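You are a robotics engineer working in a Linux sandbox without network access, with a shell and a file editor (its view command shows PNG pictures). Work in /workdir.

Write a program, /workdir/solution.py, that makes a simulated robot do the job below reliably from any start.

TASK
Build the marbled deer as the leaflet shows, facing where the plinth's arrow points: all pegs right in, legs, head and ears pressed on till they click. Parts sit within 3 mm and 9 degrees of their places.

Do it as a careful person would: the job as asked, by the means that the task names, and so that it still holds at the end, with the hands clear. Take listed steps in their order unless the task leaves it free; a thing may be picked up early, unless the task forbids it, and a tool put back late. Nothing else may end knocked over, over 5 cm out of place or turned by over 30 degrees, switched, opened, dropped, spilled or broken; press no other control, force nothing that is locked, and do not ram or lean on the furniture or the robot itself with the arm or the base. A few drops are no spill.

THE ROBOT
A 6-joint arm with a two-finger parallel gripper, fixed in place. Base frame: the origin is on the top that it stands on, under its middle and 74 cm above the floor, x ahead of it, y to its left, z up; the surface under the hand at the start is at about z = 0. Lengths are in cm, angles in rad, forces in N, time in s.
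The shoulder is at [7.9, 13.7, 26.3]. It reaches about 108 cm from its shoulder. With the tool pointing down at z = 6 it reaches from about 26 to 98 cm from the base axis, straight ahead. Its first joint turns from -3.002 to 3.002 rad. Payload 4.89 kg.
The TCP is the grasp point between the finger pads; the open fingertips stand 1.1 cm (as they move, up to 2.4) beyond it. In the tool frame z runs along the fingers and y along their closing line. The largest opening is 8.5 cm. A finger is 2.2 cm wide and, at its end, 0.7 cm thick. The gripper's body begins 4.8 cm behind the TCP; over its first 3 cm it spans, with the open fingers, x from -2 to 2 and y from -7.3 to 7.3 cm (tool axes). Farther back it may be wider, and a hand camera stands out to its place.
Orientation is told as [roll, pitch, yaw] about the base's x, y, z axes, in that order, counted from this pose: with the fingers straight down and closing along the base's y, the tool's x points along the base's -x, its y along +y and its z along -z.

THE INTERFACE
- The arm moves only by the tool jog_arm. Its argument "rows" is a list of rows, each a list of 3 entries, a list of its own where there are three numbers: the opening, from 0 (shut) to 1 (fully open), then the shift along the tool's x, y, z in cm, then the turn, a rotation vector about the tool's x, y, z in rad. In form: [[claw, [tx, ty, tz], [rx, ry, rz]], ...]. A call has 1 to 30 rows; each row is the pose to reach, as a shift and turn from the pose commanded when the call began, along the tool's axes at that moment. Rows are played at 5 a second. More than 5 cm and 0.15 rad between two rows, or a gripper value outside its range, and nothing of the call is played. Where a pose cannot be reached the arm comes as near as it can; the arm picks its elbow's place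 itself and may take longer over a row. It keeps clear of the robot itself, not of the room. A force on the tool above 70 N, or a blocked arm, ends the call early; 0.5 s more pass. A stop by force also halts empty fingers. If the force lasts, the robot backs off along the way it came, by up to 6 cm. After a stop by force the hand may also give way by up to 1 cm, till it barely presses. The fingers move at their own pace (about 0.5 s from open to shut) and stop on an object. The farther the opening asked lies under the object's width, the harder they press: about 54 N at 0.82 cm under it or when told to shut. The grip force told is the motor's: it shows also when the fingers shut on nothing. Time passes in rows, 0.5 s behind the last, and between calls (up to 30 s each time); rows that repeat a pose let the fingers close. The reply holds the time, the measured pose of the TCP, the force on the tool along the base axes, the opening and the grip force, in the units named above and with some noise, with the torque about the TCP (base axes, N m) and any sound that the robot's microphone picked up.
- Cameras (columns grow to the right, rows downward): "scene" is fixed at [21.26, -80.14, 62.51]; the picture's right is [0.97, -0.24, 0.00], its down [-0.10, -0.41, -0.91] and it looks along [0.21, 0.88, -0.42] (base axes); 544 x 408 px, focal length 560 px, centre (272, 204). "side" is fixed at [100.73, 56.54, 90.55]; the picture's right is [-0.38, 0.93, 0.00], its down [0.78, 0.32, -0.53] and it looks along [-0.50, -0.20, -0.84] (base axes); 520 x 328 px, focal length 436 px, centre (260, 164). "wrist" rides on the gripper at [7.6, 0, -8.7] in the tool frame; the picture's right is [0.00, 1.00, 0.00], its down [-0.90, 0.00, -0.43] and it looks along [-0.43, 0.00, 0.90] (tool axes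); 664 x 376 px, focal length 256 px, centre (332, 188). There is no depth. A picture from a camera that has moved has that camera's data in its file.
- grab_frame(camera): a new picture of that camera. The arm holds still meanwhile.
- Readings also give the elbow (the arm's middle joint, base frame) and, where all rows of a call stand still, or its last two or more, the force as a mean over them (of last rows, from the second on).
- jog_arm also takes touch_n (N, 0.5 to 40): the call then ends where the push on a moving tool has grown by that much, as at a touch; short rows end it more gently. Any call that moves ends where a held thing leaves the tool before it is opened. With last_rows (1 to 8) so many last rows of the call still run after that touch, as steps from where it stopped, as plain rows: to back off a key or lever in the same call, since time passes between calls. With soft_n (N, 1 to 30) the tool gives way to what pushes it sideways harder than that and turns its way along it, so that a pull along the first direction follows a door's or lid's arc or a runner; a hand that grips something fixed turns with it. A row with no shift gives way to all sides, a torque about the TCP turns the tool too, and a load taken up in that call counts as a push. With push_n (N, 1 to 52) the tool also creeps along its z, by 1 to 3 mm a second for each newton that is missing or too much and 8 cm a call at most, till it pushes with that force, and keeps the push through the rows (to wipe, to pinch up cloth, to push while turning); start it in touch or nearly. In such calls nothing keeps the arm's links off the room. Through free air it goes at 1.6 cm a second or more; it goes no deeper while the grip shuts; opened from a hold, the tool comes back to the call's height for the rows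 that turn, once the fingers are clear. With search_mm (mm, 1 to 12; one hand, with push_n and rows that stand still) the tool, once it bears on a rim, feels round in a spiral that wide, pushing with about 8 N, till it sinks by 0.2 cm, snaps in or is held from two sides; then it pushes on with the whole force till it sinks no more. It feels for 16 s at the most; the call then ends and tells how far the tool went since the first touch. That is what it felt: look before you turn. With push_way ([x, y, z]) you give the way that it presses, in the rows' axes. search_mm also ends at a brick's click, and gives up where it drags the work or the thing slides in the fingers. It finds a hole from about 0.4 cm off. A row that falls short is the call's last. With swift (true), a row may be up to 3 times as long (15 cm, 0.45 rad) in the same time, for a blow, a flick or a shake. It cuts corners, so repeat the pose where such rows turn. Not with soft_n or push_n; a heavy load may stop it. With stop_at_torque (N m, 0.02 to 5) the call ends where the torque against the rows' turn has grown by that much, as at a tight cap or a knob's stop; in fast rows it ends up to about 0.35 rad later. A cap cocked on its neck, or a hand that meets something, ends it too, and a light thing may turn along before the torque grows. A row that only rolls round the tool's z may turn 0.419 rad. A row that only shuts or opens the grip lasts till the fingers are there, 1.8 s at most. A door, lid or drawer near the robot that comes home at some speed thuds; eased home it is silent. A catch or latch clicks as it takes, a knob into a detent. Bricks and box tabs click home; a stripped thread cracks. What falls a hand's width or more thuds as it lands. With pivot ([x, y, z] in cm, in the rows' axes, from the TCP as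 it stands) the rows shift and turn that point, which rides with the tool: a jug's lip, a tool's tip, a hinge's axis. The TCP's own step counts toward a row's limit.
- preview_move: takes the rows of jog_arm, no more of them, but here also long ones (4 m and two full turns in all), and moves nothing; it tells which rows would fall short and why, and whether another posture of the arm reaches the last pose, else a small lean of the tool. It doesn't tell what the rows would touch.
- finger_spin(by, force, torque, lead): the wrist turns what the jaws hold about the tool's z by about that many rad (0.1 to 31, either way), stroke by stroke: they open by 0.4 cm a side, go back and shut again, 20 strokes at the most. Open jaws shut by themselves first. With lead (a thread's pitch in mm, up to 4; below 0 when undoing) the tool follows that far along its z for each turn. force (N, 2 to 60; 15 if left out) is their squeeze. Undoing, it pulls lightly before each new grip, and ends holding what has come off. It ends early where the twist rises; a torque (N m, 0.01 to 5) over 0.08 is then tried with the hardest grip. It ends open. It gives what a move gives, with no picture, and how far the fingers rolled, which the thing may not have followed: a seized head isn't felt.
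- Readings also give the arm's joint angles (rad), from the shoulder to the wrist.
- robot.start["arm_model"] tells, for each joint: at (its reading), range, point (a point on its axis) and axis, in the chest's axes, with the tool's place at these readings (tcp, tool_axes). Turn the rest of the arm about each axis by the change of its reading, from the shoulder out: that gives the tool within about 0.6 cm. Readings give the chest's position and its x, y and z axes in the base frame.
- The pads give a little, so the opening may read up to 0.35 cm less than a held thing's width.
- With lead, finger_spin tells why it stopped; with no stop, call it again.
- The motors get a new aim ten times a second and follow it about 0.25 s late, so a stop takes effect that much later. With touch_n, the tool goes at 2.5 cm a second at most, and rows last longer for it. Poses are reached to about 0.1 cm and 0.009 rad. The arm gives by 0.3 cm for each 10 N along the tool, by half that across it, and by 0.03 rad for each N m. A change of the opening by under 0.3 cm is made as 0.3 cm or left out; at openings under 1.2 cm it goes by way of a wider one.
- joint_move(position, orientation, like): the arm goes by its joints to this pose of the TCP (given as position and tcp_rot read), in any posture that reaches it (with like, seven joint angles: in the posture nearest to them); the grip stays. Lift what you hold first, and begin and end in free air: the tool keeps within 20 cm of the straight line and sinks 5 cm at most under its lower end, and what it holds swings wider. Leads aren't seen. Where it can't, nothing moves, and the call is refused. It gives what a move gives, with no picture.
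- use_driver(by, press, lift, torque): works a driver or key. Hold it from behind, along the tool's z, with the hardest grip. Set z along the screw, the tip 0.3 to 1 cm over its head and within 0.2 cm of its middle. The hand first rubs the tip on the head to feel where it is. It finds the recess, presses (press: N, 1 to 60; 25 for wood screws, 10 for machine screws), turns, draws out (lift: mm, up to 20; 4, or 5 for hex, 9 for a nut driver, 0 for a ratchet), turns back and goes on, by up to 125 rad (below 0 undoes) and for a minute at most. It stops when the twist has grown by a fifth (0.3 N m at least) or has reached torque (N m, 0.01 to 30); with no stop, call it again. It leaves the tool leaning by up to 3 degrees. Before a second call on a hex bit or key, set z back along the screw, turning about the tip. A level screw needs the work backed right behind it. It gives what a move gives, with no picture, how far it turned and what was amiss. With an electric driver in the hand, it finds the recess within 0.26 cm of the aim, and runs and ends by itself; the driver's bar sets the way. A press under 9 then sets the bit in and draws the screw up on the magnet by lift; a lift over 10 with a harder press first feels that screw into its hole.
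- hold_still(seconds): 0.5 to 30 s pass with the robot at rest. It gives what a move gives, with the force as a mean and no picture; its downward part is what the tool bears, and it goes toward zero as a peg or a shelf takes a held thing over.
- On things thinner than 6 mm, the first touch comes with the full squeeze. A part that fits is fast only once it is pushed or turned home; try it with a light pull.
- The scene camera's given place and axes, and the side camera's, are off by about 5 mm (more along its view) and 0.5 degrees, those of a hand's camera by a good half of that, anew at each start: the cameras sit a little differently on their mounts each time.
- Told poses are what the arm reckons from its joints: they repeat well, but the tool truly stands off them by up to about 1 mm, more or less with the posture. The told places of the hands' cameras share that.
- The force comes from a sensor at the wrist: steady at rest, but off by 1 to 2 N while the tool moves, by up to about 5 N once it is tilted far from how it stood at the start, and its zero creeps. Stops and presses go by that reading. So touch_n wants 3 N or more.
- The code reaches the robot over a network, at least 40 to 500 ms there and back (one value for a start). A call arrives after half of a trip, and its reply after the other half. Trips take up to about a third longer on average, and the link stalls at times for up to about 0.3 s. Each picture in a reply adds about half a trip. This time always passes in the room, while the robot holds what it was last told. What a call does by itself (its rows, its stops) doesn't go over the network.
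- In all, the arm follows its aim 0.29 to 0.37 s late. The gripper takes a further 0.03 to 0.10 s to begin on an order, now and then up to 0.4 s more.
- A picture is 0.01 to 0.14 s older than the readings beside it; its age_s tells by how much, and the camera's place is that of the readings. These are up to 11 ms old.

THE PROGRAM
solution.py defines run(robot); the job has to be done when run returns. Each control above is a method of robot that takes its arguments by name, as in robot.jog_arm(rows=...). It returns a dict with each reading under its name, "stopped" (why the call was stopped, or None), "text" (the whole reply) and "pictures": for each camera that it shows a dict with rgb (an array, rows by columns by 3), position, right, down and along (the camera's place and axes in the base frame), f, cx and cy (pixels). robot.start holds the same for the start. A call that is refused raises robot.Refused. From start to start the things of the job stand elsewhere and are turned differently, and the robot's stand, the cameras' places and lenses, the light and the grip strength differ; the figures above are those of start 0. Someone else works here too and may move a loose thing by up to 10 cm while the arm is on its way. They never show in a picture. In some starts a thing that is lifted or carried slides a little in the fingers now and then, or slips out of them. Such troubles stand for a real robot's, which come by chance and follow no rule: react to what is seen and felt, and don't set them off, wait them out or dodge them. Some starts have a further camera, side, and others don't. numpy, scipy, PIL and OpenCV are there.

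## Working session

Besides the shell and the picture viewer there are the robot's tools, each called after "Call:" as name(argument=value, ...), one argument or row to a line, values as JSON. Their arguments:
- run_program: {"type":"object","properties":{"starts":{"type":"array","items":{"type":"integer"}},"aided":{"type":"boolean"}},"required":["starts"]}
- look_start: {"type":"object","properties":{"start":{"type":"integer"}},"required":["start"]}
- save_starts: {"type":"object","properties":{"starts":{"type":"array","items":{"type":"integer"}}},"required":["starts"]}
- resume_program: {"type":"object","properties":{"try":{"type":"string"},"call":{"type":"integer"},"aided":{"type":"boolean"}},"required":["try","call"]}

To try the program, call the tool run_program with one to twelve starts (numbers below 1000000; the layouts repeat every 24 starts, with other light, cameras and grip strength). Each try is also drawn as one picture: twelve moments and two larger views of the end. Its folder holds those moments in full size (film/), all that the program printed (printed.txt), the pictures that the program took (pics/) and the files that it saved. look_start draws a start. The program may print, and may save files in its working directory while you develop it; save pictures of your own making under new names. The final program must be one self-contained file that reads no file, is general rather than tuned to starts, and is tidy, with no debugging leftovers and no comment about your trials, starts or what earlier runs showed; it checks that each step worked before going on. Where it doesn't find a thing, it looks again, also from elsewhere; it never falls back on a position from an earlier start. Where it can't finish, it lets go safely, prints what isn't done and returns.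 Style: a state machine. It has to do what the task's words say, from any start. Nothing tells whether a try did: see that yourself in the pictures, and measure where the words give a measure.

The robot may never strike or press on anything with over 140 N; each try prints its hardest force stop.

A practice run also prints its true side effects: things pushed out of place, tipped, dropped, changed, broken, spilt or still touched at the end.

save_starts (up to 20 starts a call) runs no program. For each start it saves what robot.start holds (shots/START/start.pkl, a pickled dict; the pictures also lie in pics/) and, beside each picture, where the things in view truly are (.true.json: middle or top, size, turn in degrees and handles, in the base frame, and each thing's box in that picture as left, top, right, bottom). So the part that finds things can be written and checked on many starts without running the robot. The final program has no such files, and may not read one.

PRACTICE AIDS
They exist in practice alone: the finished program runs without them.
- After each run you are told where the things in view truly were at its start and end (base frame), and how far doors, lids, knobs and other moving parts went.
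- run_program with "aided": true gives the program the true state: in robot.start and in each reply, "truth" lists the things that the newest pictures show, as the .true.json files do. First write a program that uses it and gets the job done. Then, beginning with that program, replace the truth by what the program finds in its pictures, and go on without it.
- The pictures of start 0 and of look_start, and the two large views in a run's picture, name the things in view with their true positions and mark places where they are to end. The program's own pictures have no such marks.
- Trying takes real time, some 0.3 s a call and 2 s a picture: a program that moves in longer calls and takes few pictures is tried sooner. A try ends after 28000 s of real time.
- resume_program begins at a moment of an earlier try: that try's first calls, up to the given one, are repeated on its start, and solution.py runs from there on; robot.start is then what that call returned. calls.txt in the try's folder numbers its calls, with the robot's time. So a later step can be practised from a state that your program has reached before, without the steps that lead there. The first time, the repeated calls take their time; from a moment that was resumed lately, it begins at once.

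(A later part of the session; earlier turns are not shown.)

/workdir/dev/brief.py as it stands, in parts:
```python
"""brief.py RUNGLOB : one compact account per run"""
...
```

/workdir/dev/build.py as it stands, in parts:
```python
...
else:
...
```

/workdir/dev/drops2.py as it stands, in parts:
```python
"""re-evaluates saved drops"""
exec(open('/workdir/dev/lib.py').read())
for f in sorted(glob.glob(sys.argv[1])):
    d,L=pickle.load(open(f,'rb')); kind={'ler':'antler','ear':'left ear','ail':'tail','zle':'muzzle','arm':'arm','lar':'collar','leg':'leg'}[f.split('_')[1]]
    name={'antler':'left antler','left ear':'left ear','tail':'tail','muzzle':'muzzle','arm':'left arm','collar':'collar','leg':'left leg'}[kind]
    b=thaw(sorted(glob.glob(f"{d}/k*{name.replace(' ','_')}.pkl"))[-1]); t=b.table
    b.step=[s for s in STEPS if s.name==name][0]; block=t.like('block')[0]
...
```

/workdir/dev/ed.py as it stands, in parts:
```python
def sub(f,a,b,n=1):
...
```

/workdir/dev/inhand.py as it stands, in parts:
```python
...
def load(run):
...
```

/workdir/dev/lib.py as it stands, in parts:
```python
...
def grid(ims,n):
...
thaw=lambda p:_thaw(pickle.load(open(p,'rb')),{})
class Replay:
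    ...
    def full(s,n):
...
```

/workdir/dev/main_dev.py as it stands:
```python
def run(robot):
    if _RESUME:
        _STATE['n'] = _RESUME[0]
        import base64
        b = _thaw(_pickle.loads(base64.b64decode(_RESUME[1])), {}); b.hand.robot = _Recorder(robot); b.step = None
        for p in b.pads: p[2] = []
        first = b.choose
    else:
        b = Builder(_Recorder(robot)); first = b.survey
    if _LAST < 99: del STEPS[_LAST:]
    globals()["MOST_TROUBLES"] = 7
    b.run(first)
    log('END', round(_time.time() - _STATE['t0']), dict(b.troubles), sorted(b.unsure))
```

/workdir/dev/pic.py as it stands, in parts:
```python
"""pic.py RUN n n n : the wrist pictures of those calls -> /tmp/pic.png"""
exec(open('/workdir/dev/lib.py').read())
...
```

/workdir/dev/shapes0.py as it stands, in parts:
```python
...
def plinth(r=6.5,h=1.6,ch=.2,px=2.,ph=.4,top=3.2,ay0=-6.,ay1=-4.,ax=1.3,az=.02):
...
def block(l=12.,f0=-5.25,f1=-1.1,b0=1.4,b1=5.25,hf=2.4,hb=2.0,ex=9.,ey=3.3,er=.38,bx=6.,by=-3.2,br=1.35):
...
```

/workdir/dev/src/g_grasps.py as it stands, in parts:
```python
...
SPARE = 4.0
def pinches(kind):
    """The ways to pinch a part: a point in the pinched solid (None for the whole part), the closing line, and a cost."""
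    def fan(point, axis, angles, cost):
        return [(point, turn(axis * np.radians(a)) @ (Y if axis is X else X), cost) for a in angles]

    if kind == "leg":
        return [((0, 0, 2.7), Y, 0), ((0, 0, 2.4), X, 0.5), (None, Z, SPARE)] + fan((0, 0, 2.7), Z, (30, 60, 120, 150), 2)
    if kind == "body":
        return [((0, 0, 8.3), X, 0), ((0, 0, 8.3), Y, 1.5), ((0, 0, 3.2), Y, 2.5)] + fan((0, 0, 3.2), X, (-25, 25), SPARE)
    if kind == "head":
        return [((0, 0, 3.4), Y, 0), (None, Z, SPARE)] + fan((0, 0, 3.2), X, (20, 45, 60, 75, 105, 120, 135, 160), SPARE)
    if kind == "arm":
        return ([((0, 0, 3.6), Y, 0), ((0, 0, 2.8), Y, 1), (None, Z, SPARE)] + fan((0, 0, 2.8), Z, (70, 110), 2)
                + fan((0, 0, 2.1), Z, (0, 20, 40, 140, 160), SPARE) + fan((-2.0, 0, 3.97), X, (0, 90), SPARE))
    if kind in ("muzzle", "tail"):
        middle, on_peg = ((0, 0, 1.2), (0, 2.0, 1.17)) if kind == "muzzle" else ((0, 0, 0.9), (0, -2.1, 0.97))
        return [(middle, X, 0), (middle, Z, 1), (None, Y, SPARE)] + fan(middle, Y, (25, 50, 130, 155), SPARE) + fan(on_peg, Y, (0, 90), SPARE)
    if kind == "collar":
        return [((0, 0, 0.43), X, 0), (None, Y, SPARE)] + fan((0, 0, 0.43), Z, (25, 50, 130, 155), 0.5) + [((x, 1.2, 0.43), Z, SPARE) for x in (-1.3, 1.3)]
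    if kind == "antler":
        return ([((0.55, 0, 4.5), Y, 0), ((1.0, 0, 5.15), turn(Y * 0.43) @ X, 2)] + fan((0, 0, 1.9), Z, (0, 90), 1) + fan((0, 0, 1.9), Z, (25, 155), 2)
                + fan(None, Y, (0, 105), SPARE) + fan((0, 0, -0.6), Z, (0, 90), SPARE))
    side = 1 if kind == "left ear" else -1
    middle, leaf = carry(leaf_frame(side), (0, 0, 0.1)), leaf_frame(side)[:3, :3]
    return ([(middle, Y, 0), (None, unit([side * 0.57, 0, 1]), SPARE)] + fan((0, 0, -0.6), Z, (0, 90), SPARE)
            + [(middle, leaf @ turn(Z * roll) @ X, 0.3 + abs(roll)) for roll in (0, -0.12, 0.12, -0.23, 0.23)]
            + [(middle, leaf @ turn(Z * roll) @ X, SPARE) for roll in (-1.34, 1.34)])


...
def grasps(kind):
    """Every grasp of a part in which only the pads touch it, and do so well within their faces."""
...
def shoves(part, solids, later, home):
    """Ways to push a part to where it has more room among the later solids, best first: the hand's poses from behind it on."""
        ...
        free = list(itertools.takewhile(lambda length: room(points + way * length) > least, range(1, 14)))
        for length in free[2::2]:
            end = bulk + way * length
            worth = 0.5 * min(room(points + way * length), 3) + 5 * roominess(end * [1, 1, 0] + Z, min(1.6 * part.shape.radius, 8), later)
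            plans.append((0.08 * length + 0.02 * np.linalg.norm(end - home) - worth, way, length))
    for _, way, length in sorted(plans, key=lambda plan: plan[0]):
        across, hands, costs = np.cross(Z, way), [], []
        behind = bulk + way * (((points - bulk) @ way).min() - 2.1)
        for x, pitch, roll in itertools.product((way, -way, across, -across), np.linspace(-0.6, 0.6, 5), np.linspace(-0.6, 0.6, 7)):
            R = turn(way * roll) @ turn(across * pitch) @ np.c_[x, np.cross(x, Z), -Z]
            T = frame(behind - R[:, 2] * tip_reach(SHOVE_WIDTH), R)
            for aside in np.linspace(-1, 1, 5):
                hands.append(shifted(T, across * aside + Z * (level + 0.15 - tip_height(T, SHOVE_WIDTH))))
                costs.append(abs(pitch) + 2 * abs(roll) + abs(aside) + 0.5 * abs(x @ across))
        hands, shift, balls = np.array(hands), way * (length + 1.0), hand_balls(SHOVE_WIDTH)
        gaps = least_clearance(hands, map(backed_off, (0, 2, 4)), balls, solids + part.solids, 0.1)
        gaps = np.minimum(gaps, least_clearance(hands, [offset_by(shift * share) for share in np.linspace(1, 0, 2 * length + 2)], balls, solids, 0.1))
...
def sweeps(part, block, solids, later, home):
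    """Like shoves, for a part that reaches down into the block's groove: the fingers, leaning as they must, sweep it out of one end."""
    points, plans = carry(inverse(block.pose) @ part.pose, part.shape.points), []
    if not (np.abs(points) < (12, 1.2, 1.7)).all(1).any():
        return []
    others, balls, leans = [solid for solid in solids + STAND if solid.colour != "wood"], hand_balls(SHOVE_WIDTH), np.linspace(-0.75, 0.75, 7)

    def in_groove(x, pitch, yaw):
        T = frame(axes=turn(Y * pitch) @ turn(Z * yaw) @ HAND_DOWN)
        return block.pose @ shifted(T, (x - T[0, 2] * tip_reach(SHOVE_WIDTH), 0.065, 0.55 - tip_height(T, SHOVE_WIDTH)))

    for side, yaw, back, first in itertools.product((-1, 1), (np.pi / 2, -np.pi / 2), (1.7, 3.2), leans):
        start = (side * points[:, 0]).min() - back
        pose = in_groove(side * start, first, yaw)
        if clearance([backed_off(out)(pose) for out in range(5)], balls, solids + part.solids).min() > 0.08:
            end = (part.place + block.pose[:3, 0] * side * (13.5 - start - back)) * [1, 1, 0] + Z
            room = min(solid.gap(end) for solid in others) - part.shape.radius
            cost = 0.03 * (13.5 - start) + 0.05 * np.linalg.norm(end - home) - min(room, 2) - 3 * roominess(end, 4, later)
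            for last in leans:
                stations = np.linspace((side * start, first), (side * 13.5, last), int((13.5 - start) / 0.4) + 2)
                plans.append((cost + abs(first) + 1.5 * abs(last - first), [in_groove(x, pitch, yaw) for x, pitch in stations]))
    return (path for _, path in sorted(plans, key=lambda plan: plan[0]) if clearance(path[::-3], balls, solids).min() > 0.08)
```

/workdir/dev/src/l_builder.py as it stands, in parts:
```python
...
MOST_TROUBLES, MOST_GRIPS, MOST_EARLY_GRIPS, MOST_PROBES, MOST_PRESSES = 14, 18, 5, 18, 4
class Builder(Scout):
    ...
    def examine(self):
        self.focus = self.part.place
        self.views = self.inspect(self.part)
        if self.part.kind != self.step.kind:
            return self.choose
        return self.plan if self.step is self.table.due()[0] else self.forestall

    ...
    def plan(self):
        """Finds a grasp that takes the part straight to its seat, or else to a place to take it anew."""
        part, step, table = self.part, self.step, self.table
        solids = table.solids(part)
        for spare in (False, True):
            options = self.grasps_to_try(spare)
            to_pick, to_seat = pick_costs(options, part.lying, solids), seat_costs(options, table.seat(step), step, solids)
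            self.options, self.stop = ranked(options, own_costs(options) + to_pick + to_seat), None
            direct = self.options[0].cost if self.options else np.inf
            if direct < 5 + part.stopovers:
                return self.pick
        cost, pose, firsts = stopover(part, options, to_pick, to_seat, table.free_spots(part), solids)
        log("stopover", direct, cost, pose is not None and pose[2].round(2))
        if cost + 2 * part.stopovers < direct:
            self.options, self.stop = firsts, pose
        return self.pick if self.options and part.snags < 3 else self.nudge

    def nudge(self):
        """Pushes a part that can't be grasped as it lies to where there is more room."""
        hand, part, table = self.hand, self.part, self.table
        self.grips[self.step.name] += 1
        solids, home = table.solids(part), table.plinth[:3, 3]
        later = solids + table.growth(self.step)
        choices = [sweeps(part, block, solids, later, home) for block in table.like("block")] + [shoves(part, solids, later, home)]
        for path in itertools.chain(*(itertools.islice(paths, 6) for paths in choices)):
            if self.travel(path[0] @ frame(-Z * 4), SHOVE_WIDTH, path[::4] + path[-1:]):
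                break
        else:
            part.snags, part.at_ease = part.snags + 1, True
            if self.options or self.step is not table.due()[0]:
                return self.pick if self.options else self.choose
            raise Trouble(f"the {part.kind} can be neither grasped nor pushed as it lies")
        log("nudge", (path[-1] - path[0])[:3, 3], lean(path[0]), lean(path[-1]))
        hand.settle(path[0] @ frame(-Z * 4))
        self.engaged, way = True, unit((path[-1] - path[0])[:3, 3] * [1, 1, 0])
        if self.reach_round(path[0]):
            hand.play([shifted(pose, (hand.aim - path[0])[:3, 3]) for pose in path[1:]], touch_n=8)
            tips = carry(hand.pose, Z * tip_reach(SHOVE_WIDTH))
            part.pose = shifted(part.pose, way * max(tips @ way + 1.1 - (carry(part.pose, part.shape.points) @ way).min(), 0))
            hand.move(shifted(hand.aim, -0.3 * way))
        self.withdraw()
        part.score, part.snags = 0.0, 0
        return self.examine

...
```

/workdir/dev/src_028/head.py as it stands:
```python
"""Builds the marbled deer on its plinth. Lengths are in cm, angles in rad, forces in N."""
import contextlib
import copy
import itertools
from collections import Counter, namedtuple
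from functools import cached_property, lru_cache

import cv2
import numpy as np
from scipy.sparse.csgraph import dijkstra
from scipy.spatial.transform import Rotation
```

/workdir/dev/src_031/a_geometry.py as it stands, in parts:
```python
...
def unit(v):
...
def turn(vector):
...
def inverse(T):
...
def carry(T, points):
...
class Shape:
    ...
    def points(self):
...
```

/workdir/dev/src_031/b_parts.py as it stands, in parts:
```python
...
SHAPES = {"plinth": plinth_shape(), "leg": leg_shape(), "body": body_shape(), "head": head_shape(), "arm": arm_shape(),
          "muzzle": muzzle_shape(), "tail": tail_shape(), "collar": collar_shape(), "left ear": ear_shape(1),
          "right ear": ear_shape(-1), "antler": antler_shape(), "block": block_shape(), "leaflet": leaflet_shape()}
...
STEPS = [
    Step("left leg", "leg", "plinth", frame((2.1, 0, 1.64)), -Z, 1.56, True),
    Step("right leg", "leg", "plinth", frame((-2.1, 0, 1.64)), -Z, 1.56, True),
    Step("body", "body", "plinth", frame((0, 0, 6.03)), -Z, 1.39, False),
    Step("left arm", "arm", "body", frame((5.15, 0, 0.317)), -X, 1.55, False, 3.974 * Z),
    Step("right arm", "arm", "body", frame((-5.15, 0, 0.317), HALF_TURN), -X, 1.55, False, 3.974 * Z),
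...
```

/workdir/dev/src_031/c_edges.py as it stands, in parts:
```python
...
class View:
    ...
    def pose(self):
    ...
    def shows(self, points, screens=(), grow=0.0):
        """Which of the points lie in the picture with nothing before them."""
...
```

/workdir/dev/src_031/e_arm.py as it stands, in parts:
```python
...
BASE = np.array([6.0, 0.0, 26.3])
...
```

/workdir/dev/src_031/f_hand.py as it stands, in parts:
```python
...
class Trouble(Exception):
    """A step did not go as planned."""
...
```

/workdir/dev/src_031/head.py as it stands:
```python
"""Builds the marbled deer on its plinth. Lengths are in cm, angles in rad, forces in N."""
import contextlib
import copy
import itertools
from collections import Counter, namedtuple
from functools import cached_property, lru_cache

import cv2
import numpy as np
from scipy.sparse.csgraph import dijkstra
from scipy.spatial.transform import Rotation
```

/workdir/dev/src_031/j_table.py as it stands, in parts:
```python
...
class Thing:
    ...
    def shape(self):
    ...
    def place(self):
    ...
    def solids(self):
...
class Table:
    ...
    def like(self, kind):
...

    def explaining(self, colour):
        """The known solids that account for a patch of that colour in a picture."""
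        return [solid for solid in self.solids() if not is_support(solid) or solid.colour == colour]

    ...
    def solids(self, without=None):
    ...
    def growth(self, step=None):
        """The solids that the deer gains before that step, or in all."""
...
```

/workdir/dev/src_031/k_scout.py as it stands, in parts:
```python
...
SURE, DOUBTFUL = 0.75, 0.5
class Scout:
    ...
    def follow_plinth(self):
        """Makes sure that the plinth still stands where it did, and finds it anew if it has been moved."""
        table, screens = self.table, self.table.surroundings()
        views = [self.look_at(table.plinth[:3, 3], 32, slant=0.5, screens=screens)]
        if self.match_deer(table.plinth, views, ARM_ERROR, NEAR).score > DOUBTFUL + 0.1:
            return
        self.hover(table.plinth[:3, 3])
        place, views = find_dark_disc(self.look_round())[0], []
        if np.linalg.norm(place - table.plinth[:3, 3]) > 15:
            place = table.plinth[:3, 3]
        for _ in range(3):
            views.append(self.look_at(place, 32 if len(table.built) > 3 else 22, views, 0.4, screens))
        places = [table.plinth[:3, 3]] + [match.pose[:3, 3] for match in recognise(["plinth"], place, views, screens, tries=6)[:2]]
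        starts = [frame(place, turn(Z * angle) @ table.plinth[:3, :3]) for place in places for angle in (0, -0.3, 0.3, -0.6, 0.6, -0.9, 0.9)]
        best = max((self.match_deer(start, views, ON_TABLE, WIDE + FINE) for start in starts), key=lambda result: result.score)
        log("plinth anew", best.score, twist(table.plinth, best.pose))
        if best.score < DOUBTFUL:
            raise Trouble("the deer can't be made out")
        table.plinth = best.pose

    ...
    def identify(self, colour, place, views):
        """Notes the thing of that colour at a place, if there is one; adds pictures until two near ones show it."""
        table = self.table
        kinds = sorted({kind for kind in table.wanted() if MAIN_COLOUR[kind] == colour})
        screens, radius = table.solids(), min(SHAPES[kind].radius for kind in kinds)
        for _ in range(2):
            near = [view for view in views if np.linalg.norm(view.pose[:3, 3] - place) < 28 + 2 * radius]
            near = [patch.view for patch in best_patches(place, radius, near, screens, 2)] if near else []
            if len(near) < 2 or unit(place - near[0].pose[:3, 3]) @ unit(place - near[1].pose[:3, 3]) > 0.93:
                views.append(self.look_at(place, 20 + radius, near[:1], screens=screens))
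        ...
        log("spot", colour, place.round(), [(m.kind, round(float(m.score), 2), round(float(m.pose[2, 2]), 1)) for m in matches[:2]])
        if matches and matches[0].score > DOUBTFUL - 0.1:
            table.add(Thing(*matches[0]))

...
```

```bash
cd /workdir; cat > /tmp/t2.py <<'EOF'
exec(open('/workdir/dev/lib.py').read())
import matplotlib; matplotlib.use('Agg'); import matplotlib.pyplot as plt
EOF
python3 /tmp/t2.py 2>&1 | tail -1; cat > /tmp/t2.py <<'EOF'
exec(open('/workdir/dev/lib.py').read())
ims=[]
for f in sys.argv[1:]:
    d,L=pickle.load(open(f,'rb')); kind='antler'; name='left antler'
    b=thaw(sorted(glob.glob(f"{d}/k*{name.replace(' ','_')}.pkl"))[-1]); t=b.table; block=t.like('block')[0]
    part=[x for x in t.things if x.kind==kind][0]; part.pose=block.pose@L
    im=np.full((500,500,3),255,np.uint8); c=part.place[:2]
    for s in t.solids():
        if s.radius>60: continue
        P=((s.points[:,:2]-c)*[1,-1]*9+250).astype(np.int32); cv2.polylines(im,[cv2.convexHull(P)],True,(0,0,255) if s.colour=='gold' else (0,0,0))
    u=-unit(c-BASE[:2]); cv2.arrowedLine(im,(450,450),(int(450+40*u[0]),int(450-40*u[1])),(255,0,0),2)
    print(f,d[-3:],part.place,np.linalg.norm(part.place[:2]-BASE[:2]))
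    ims.append(im)
cv2.imwrite('/tmp/pic.png',grid(ims,2))
EOF
python3 /tmp/t2.py /tmp/drop_ler_2_9.pkl /tmp/drop_ler_2_23.pkl /tmp/drop_ler_1_22.pkl; grep -n NONE /tmp/d2.txt;  ls /tmp/drop_ler_2_*
```

```text
ModuleNotFoundError: No module named 'matplotlib'
/tmp/drop_ler_2_9.pkl 140 [19.471 95.698  0.588] 96.64163593320667
/tmp/drop_ler_2_23.pkl 143 [12.507 92.717  1.52 ] 92.94461749505079
/tmp/drop_ler_1_22.pkl 145 [18.228 94.164  2.907] 94.95473689872372
10:140 antler at [9.9 7.1 0.5] down [-0. -1.  0.] under -0.02 nudge NONE sweeps 0 16
18:140 antler at [-10.7  -0.2   1.2] down [-0.9 -0.5  0.1] under 0.03 nudge NONE sweeps 0 8
23:143 antler at [4.6 6.8 1.5] down [0.6 0.8 0.3] under -0.02 nudge NONE sweeps 0 20
/tmp/drop_ler_2_0.pkl
/tmp/drop_ler_2_1.pkl
/tmp/drop_ler_2_10.pkl
/tmp/drop_ler_2_11.pkl
/tmp/drop_ler_2_12.pkl
/tmp/drop_ler_2_13.pkl
/tmp/drop_ler_2_14.pkl
/tmp/drop_ler_2_15.pkl
/tmp/drop_ler_2_16.pkl
/tmp/drop_ler_2_18.pkl
/tmp/drop_ler_2_19.pkl
/tmp/drop_ler_2_2.pkl
/tmp/drop_ler_2_20.pkl
/tmp/drop_ler_2_21.pkl
/tmp/drop_ler_2_22.pkl
/tmp/drop_ler_2_23.pkl
/tmp/drop_ler_2_24.pkl
/tmp/drop_ler_2_25.pkl
/tmp/drop_ler_2_27.pkl
/tmp/drop_ler_2_28.pkl
/tmp/drop_ler_2_29.pkl
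/tmp/drop_ler_2_3.pkl
/tmp/drop_ler_2_4.pkl
/tmp/drop_ler_2_5.pkl
/tmp/drop_ler_2_6.pkl
/tmp/drop_ler_2_7.pkl
/tmp/drop_ler_2_8.pkl
/tmp/drop_ler_2_9.pkl
```

```bash
cd /workdir; cat > /tmp/e6.py <<'EOF'
from ed import *
sub('g','''                + fan(None, Y, (0, 105), SPARE) + fan((0, 0, -0.6), Z, (0, 90), SPARE))''','''                + fan(None, Y, (0, 105), SPARE) + fan((0, 0, -0.6), Z, (0, 90), SPARE) + fan((0, 0, 1.9), Z, (55, 125), SPARE)
                + [(tine, turn(Y * slope) @ turn(Z * roll) @ X, SPARE) for tine, slope in (((1.75, 0, 4.03), 1.2), ((-0.15, 0, 5.41), -0.52)) for roll in (-0.8, 0, 0.8)])''')
sub('g','np.linspace(-0.6, 0.6, 5), np.linspace(-0.6, 0.6, 7))','np.linspace(-0.9, 0.9, 7), (-0.9, -0.6, -0.4, -0.2, 0, 0.2, 0.4, 0.6, 0.9))')
EOF
PYTHONPATH=dev python3 /tmp/e6.py; cat > dev/drops3.py <<'EOF'
"""re-evaluates saved drops"""
exec(open('/workdir/dev/lib.py').read())
t0=time.time(); print(len(grasps('antler')),time.time()-t0)
log=lambda *a:None
for f in sys.argv[1:]:
    f=f'/tmp/drop_{f}.pkl'
    d,L=pickle.load(open(f,'rb')); kind={'ler':'antler','ear':'left ear','ail':'tail','zle':'muzzle','arm':'arm','lar':'collar','leg':'leg'}[f.split('_')[1]]
    name={'antler':'left antler','left ear':'left ear','tail':'tail','muzzle':'muzzle','arm':'left arm','collar':'collar','leg':'left leg'}[kind]
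    b=thaw(sorted(glob.glob(f"{d}/k*{name.replace(' ','_')}.pkl"))[-1]); t=b.table
    b.step=[s for s in STEPS if s.name==name][0]; block=t.like('block')[0]; b.failed=[]
    part=[x for x in t.things if x.kind==kind][0]; part.pose=block.pose@L; part.snags=part.stopovers=0; b.part=part
    t0=time.time(); st=b.plan(); out=st.__name__+(' direct' if b.stop is None else ' stop')+f' {b.options[0].cost:.1f} w{b.options[0].width:.2f}' if b.options else 'nudge'
    solids=t.solids(part); later=solids+t.growth(b.step); t1=time.time()
    if not b.options: out+=' sweep' if next(iter(sweeps(part,block,solids,later,t.plinth[:3,3])),None) else ' shove' if next(shoves(part,solids,later,t.plinth[:3,3]),None) is not None else ' NONE'
    print(f[10:-4],d[-3:],carry(L,part.shape.middle).round(1),out,round(t1-t0),round(time.time()-t1),flush=True)
EOF
OMP_NUM_THREADS=1 python3 dev/drops3.py ler_2_9 ler_2_23 ler_1_22 ler_2_18 ler_1_21 ler_1_27 > /tmp/d1.txt & OMP_NUM_THREADS=1 python3 dev/drops3.py ler_1_16 ler_1_18 ler_1_20 ler_1_29 ler_2_4 ler_2_19 ler_2_22; wait; cat /tmp/d1.txt
```

```text
12820 2.8105103969573975
ler_1_16 146 [-8.8 -7.4  0.6] nudge shove 7 11
ler_1_18 129 [ 6.4 -7.5  0.6] nudge shove 7 49
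ler_1_20 146 [-3.8  6.4  1.3] nudge shove 7 38
ler_1_29 144 [-7.7  6.4  0.6] nudge shove 7 19
ler_2_4 145 [ 8.8 -0.6  2.8] nudge shove 7 4
ler_2_19 145 [1.9 0.2 3.6] pick stop 8.9 w0.92 8 0
ler_2_22 129 [-10.8   6.4   1.4] nudge shove 7 1
12820 2.80741286277771
ler_2_9 140 [8.8 7.4 0.6] nudge NONE 7 19
ler_2_23 143 [5.5 6.1 1.5] pick stop 10.7 w0.80 8 0
ler_1_22 145 [9.7 0.8 2.9] pick stop 3.6 w0.94 8 0
ler_2_18 140 [-9.7 -0.4  1.6] nudge sweep 7 0
ler_1_21 145 [-7.6 -1.1  2. ] pick stop 10.1 w0.92 8 0
ler_1_27 133 [-12.6  -0.7   1.7] nudge sweep 7 0
```

```bash
cd /workdir; python3 dev/build.py dev runs/031_start144/k0891_right_antler.pkl
```

```text
2828 lines
```

Call:
resume_program(
  try="031_start144",
  call=891,
)

```text
start 144: the program ran to its end; ended at 2953 s after 338 calls; force stops 0; side effects: none; picture: runs/032_start144/film.png
truly, at the start (base frame, cm): deer plinth middle [49.2, 27.8, 1.6], turned 41.0 degrees; deer body middle [34.5, 24.4, 4.6], turned 49.0 degrees; bell collar middle [15.6, 25.5, 0.6], turned -113.0 degrees; deer antler middle [65.0, 50.0, 4.3], turned 29.0 degrees; deer arm middle [61.7, 62.4, 2.7], turned 164.0 degrees; deer antler middle [69.0, 52.2, 4.3], turned -151.0 degrees; deer arm middle [64.6, 70.8, 2.7], turned 123.0 degrees; deer muzzle middle [60.5, 22.3, 1.3], turned -64.0 degrees; deer tail middle [34.0, 39.6, 1.0], turned 163.0 degrees; deer leg middle [41.9, 16.8, 1.6], turned -49.0 degrees; deer leg middle [33.0, 3.1, 1.6], turned -33.0 degrees; deer head middle [26.3, 16.5, 3.4], turned -89.0 degrees; deer ear middle [58.6, 42.4, 1.0], turned 153.0 degrees; deer ear middle [52.3, 72.6, 0.5], turned 86.0 degrees; leaflet middle [28.0, 55.5, 13.3], turned 47.0 degrees
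truly, at the end (base frame, cm): deer plinth middle [49.3, 27.9, 1.6], turned 41.0 degrees; deer body middle [49.3, 27.8, 10.6], turned 42.0 degrees; bell collar middle [49.6, 27.5, 13.2], turned 42.0 degrees; deer antler middle [47.8, 26.5, 22.6], turned -138.0 degrees; deer arm middle [52.6, 30.9, 8.9], turned 41.0 degrees; deer antler middle [50.8, 29.2, 22.6], turned 42.0 degrees; deer arm middle [46.0, 24.8, 8.9], turned -138.0 degrees; deer muzzle middle [51.5, 25.4, 16.1], turned 42.0 degrees; deer tail middle [47.1, 30.3, 8.1], turned 42.0 degrees; deer leg middle [51.2, 28.9, 4.5], turned 40.0 degrees; deer leg middle [48.0, 26.1, 4.5], turned 41.0 degrees; deer head middle [49.3, 27.9, 16.9], turned 42.0 degrees; deer ear middle [46.1, 25.0, 21.1], turned 42.0 degrees; deer ear middle [52.5, 30.7, 21.1], turned 41.0 degrees; leaflet middle [27.9, 55.5, 13.3], turned 46.0 degrees
right antler: the antler can't be made out in the fingers
The deer is built.
```

```bash
cd /workdir; python3 dev/brief.py 032; grep -E "=====|TROUBLE|gripped|grasp |stopover|inspect|spot|nudge|met some|no way|next to|in hand" runs/032*/log.txt | cut -c1-140 | head -44
```

```text
032_start144 | rantler@891 stop? nudge@901 stop? nudge@915 stop? [955 pick the antler can't be made out in the fingers] stop? slid probes×7 | muzzle@1090 | END 1879 {'tail': 1, 'collar': 1, 'left antler': 2, 'right antler': 1} []
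[891] ===== right antler  1200
[899] inspect antler 0.814 [-0.54  0.82  0.2   0.94] [('antler', 0.57, 0.0)]
[899]    next to block 0.967 512.0 [ 0.02 -0.02 -0.02  0.    0.   -0.  ]
[899] stopover inf inf False
[901] nudge [-10.066  -5.668  -0.029] 0.248 0.248
[913] inspect antler 0.777 [-0.04  1.   -0.04  0.99] [('antler', 0.51, 0.0)]
[913]    next to block 0.959 458.0 [-0.06  0.03  0.03  0.   -0.    0.  ]
[913] stopover inf inf False
[915] nudge [-7.712 -4.346 -0.028] 0.247 0.247
[927] inspect antler 0.733 [ 0.06  1.   -0.05  0.59] [('antler', 0.31, 0.4)]
[933] inspect antler 0.699 [ 0.04  1.   -0.04  0.57] [('antler', 0.3, -0.0)]
[939] inspect antler 0.65 [ 0.04  1.   -0.04  0.58] [('antler', 0.29, -0.0)]
[939] no way False
[939] no way False
[939] no way False
[939] no way False
[939] no way False
[939] no way False
[939] no way False
[939] no way False
[944] inspect antler 0.653 [ 0.05  1.   -0.04  0.59] [('antler', 0.31, -0.0)]
[944]    next to block 0.876 781.0 [ 0.04 -0.03  0.04  0.   -0.   -0.  ]
[944] stopover 5.686 8.581 [ 0.05  1.   -0.04  0.69]
[946] grasp 5.7 width 0.938 line [-1. -0. -0.] along [ 0.  -0.6 -0.8] lean 0.914
[953] gripped 0.072
[955] in hand 0.392 0.539 0.083 [-0.01 -0.01 -0.01 -0.01  0.    0.01] [-0.45  0.02  0.46  0.01  0.01  0.02]
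[955] TROUBLE pick the antler can't be made out in the fingers
[992] spot gold [51.  9.  1.] [('antler', 0.55, -0.1), ('antler', 0.5, -0.2)]
[998] inspect antler 0.823 [ 0.07  1.   -0.05  0.6 ] [('antler', 0.49, -0.0)]
[998] stopover 6.57 10.303 [ 0.07  1.   -0.05  0.69]
[1000] grasp 6.6 width 0.938 line [-1. -0. -0.] along [ 0. -1.  0.] lean 0.086
[1007] gripped 0.072
[1009] in hand 0.921 0.964 0.052 [-0.    0.08 -0.01  0.01 -0.    0.06] [ 0.03  0.09 -0.06  0.01  0.01  0.06]
[1016] in hand 0.318 0.862 0.574 [ 0.    0.01  0.   -0.   -0.    0.01] [ 0.    0.08 -0.07 -0.   -0.02  0.06]
[1019] in hand 0.877 0.88 0.001 [-0.    0.02 -0.01 -0.01  0.   -0.01] [ 0.03  0.03 -0.08 -0.02  0.   -0.01]
[1090] ===== muzzle  1634
[1096] inspect muzzle 0.867 [ 0.    0.    1.   -0.04] [('muzzle', 0.82, -1.0)]
[1099] grasp 1.9 width 3.639 line [-1. -0. -0.] along [ 0.   0.5 -0.9] lean 0.524
[1107] gripped -0.079
[1109] in hand 0.861 0.873 -0.001 [-0.05  0.01 -0.04 -0.    0.   -0.01] [-0.05  0.01 -0.06 -0.    0.02 -0.01]
[1116] in hand 0.84 0.86 0.005 [-0.05  0.02 -0.03 -0.01  0.    0.  ] [-0.07  0.02 -0.02 -0.01  0.03 -0.  ]
[1120] in hand 0.937 0.95 0.001 [-0.04  0.02 -0.04 -0.01  0.   -0.  ] [-0.02  0.02 -0.08 -0.01  0.03  0.  ]
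```

```bash
cd /workdir; awk -F'[][]' '$2>=902 && $2<=908 || $2>=916 && $2<=922' runs/032*/calls.log | cut -c1-175; python3 dev/sheet.py 032_start144 890 1000 inspect,inhand
```

```text
[902] t=2168.4 jog_arm 1  p=[68.4, 48.14, 7.01] F=[-1.31, 0.48, 0.47] M=[-0.11, -0.12, 0.03] w=0.76 g=0.0  
[903] t=2172.8 jog_arm 16 {'touch_n': 6} p=[67.53, 47.69, 3.2] F=[-1.1, 0.8, 1.4] M=[-0.15, -0.16, 0.05] w=0.76 g=0.2  
[904] t=2176.2 jog_arm 29 {'touch_n': 8} p=[63.96, 45.71, 3.4] F=[-0.5, 1.9, 3.5] M=[-0.09, -0.12, 0.04] w=0.79 g=0.1 stopped in row 13: the force on the tool changed by as mu
[905] t=2177.4 jog_arm 1  p=[64.29, 45.9, 3.4] F=[-0.9, 2.4, 5.7] M=[-0.06, -0.11, 0.03] w=0.76 g=0.1  
[906] t=2179.8 jog_arm 7  p=[65.1, 46.23, 7.03] F=[-1.4, 0.5, 0.1] M=[-0.12, -0.16, 0.04] w=0.76 g=0.1  
[908] t=2182.5 jog_arm 6  p=[58.74, 45.76, 5.45] F=[-0.6, 0.0, 0.7] M=[0.03, -0.02, 0.05] w=8.51 g=0.0  
[916] t=2207.4 jog_arm 1  p=[65.93, 46.77, 7.05] F=[-1.65, 0.33, 0.44] M=[-0.11, -0.2, 0.05] w=0.85 g=0.0  
[917] t=2211.6 jog_arm 16 {'touch_n': 6} p=[65.07, 46.28, 3.15] F=[-1.1, 0.9, 0.9] M=[-0.14, -0.14, 0.07] w=0.85 g=0.1  
[918] t=2217.2 jog_arm 23 {'touch_n': 8} p=[57.38, 41.97, 3.15] F=[-0.7, 0.9, 1.0] M=[-0.11, -0.08, 0.05] w=0.85 g=0.0  
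[919] t=2218.5 jog_arm 1  p=[57.63, 42.11, 3.1] F=[-1.3, 0.5, 0.6] M=[-0.1, -0.14, 0.04] w=0.85 g=0.0  
[920] t=2220.9 jog_arm 7  p=[58.42, 42.61, 7.05] F=[-1.1, 0.3, -0.1] M=[-0.07, -0.12, 0.02] w=0.85 g=0.0  
[922] t=2225.8 jog_arm 17  p=[54.23, 41.67, 5.36] F=[-1.4, 0.2, 1.3] M=[-0.01, -0.17, 0.1] w=8.51 g=0.1  
12
```

View /tmp/sheet.png

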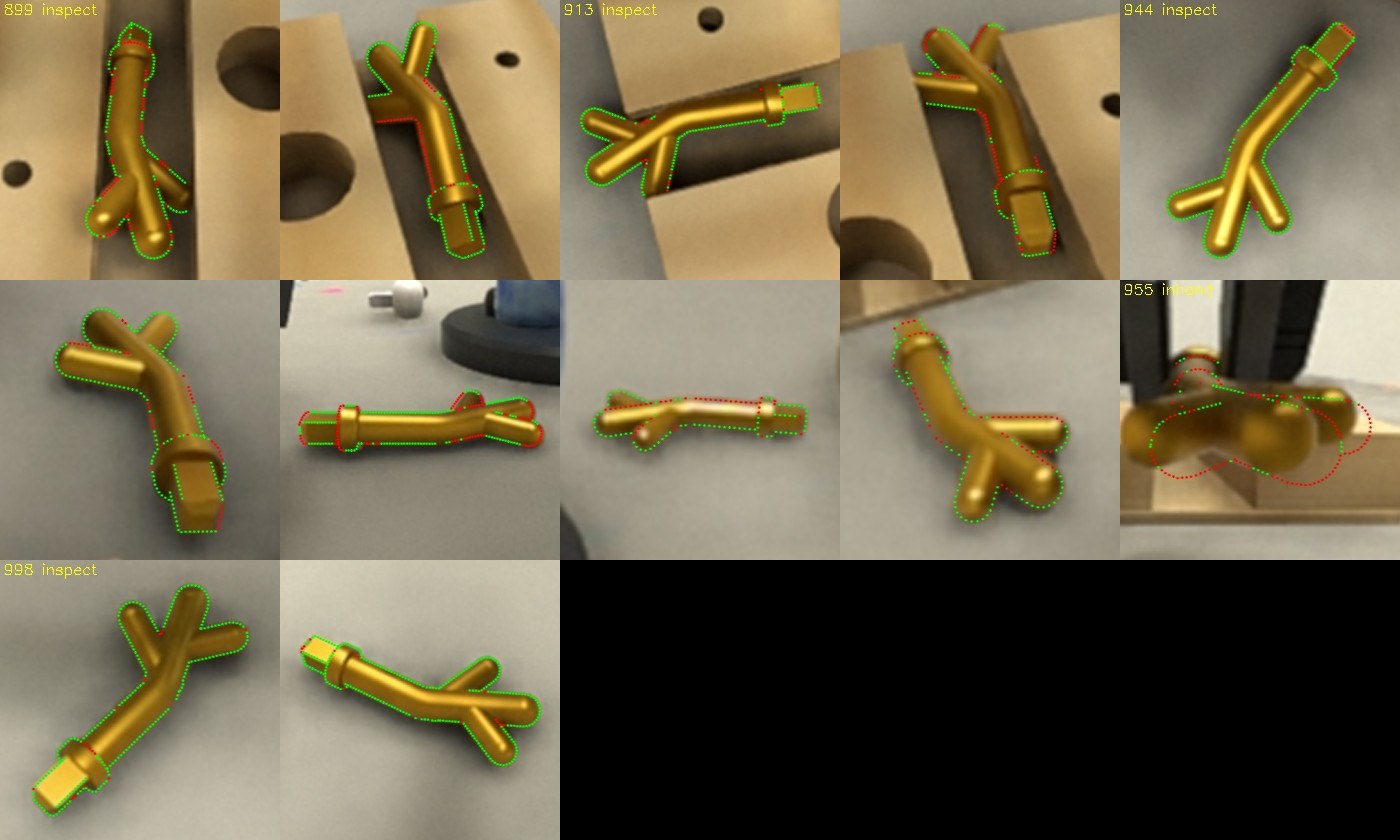

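```bash
cd /workdir; cat > /tmp/e7.py <<'EOF'
from ed import *
sub('g','''    if not (np.abs(points) < (12, 1.2, 1.7)).all(1).any():
        return []
''','')
sub('j','''    def explaining(self, colour):''','''    def in_groove(self, thing):
        """Whether a thing reaches down into the block's groove, where little of it shows."""
        points = carry(thing.pose, SHAPES[thing.kind].points)
        return any((np.abs(carry(inverse(block.pose), points)) < (11.5, 1.2, 1.7)).all(1).any() for block in self.like("block"))

    def explaining(self, colour):''')
sub('l','for block in table.like("block")] + [shoves','for block in table.like("block") if table.in_groove(part)] + [shoves')
sub('l','''        if self.part.kind != self.step.kind:
            return self.choose''','''        if self.part.kind != self.step.kind or self.grips[self.step.name] >= MOST_GRIPS:
            return self.choose''')
sub('l','''        solids = table.solids(part)
        for spare in (False, True):''','''        solids, self.options = table.solids(part), []
        if part.score < 1 + DOUBTFUL + 0.12 and table.in_groove(part) and not part.snags:
            return self.nudge
        for spare in (False, True):''')
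sub('k','if matches and matches[0].score > DOUBTFUL - 0.1:','if matches and matches[0].score > DOUBTFUL - (0.25 if table.in_groove(matches[0]) else 0.1):')
sub('k','''        if best.score < DOUBTFUL:
            raise Trouble(f"the {part.kind} can't be made out where''','''        if best.score < DOUBTFUL - 0.2 * table.in_groove(best):
            raise Trouble(f"the {part.kind} can't be made out where''')
EOF
PYTHONPATH=dev python3 /tmp/e7.py; python3 dev/drops3.py ler_2_18 ler_1_27; python3 dev/build.py dev; cp -r dev/src dev/src_033
```

```text
12820 2.4110829830169678
ler_2_18 140 [-9.7 -0.4  1.6] nudge sweep 0 0
ler_1_27 133 [-12.6  -0.7   1.7] nudge sweep 0 0
2833 lines
```

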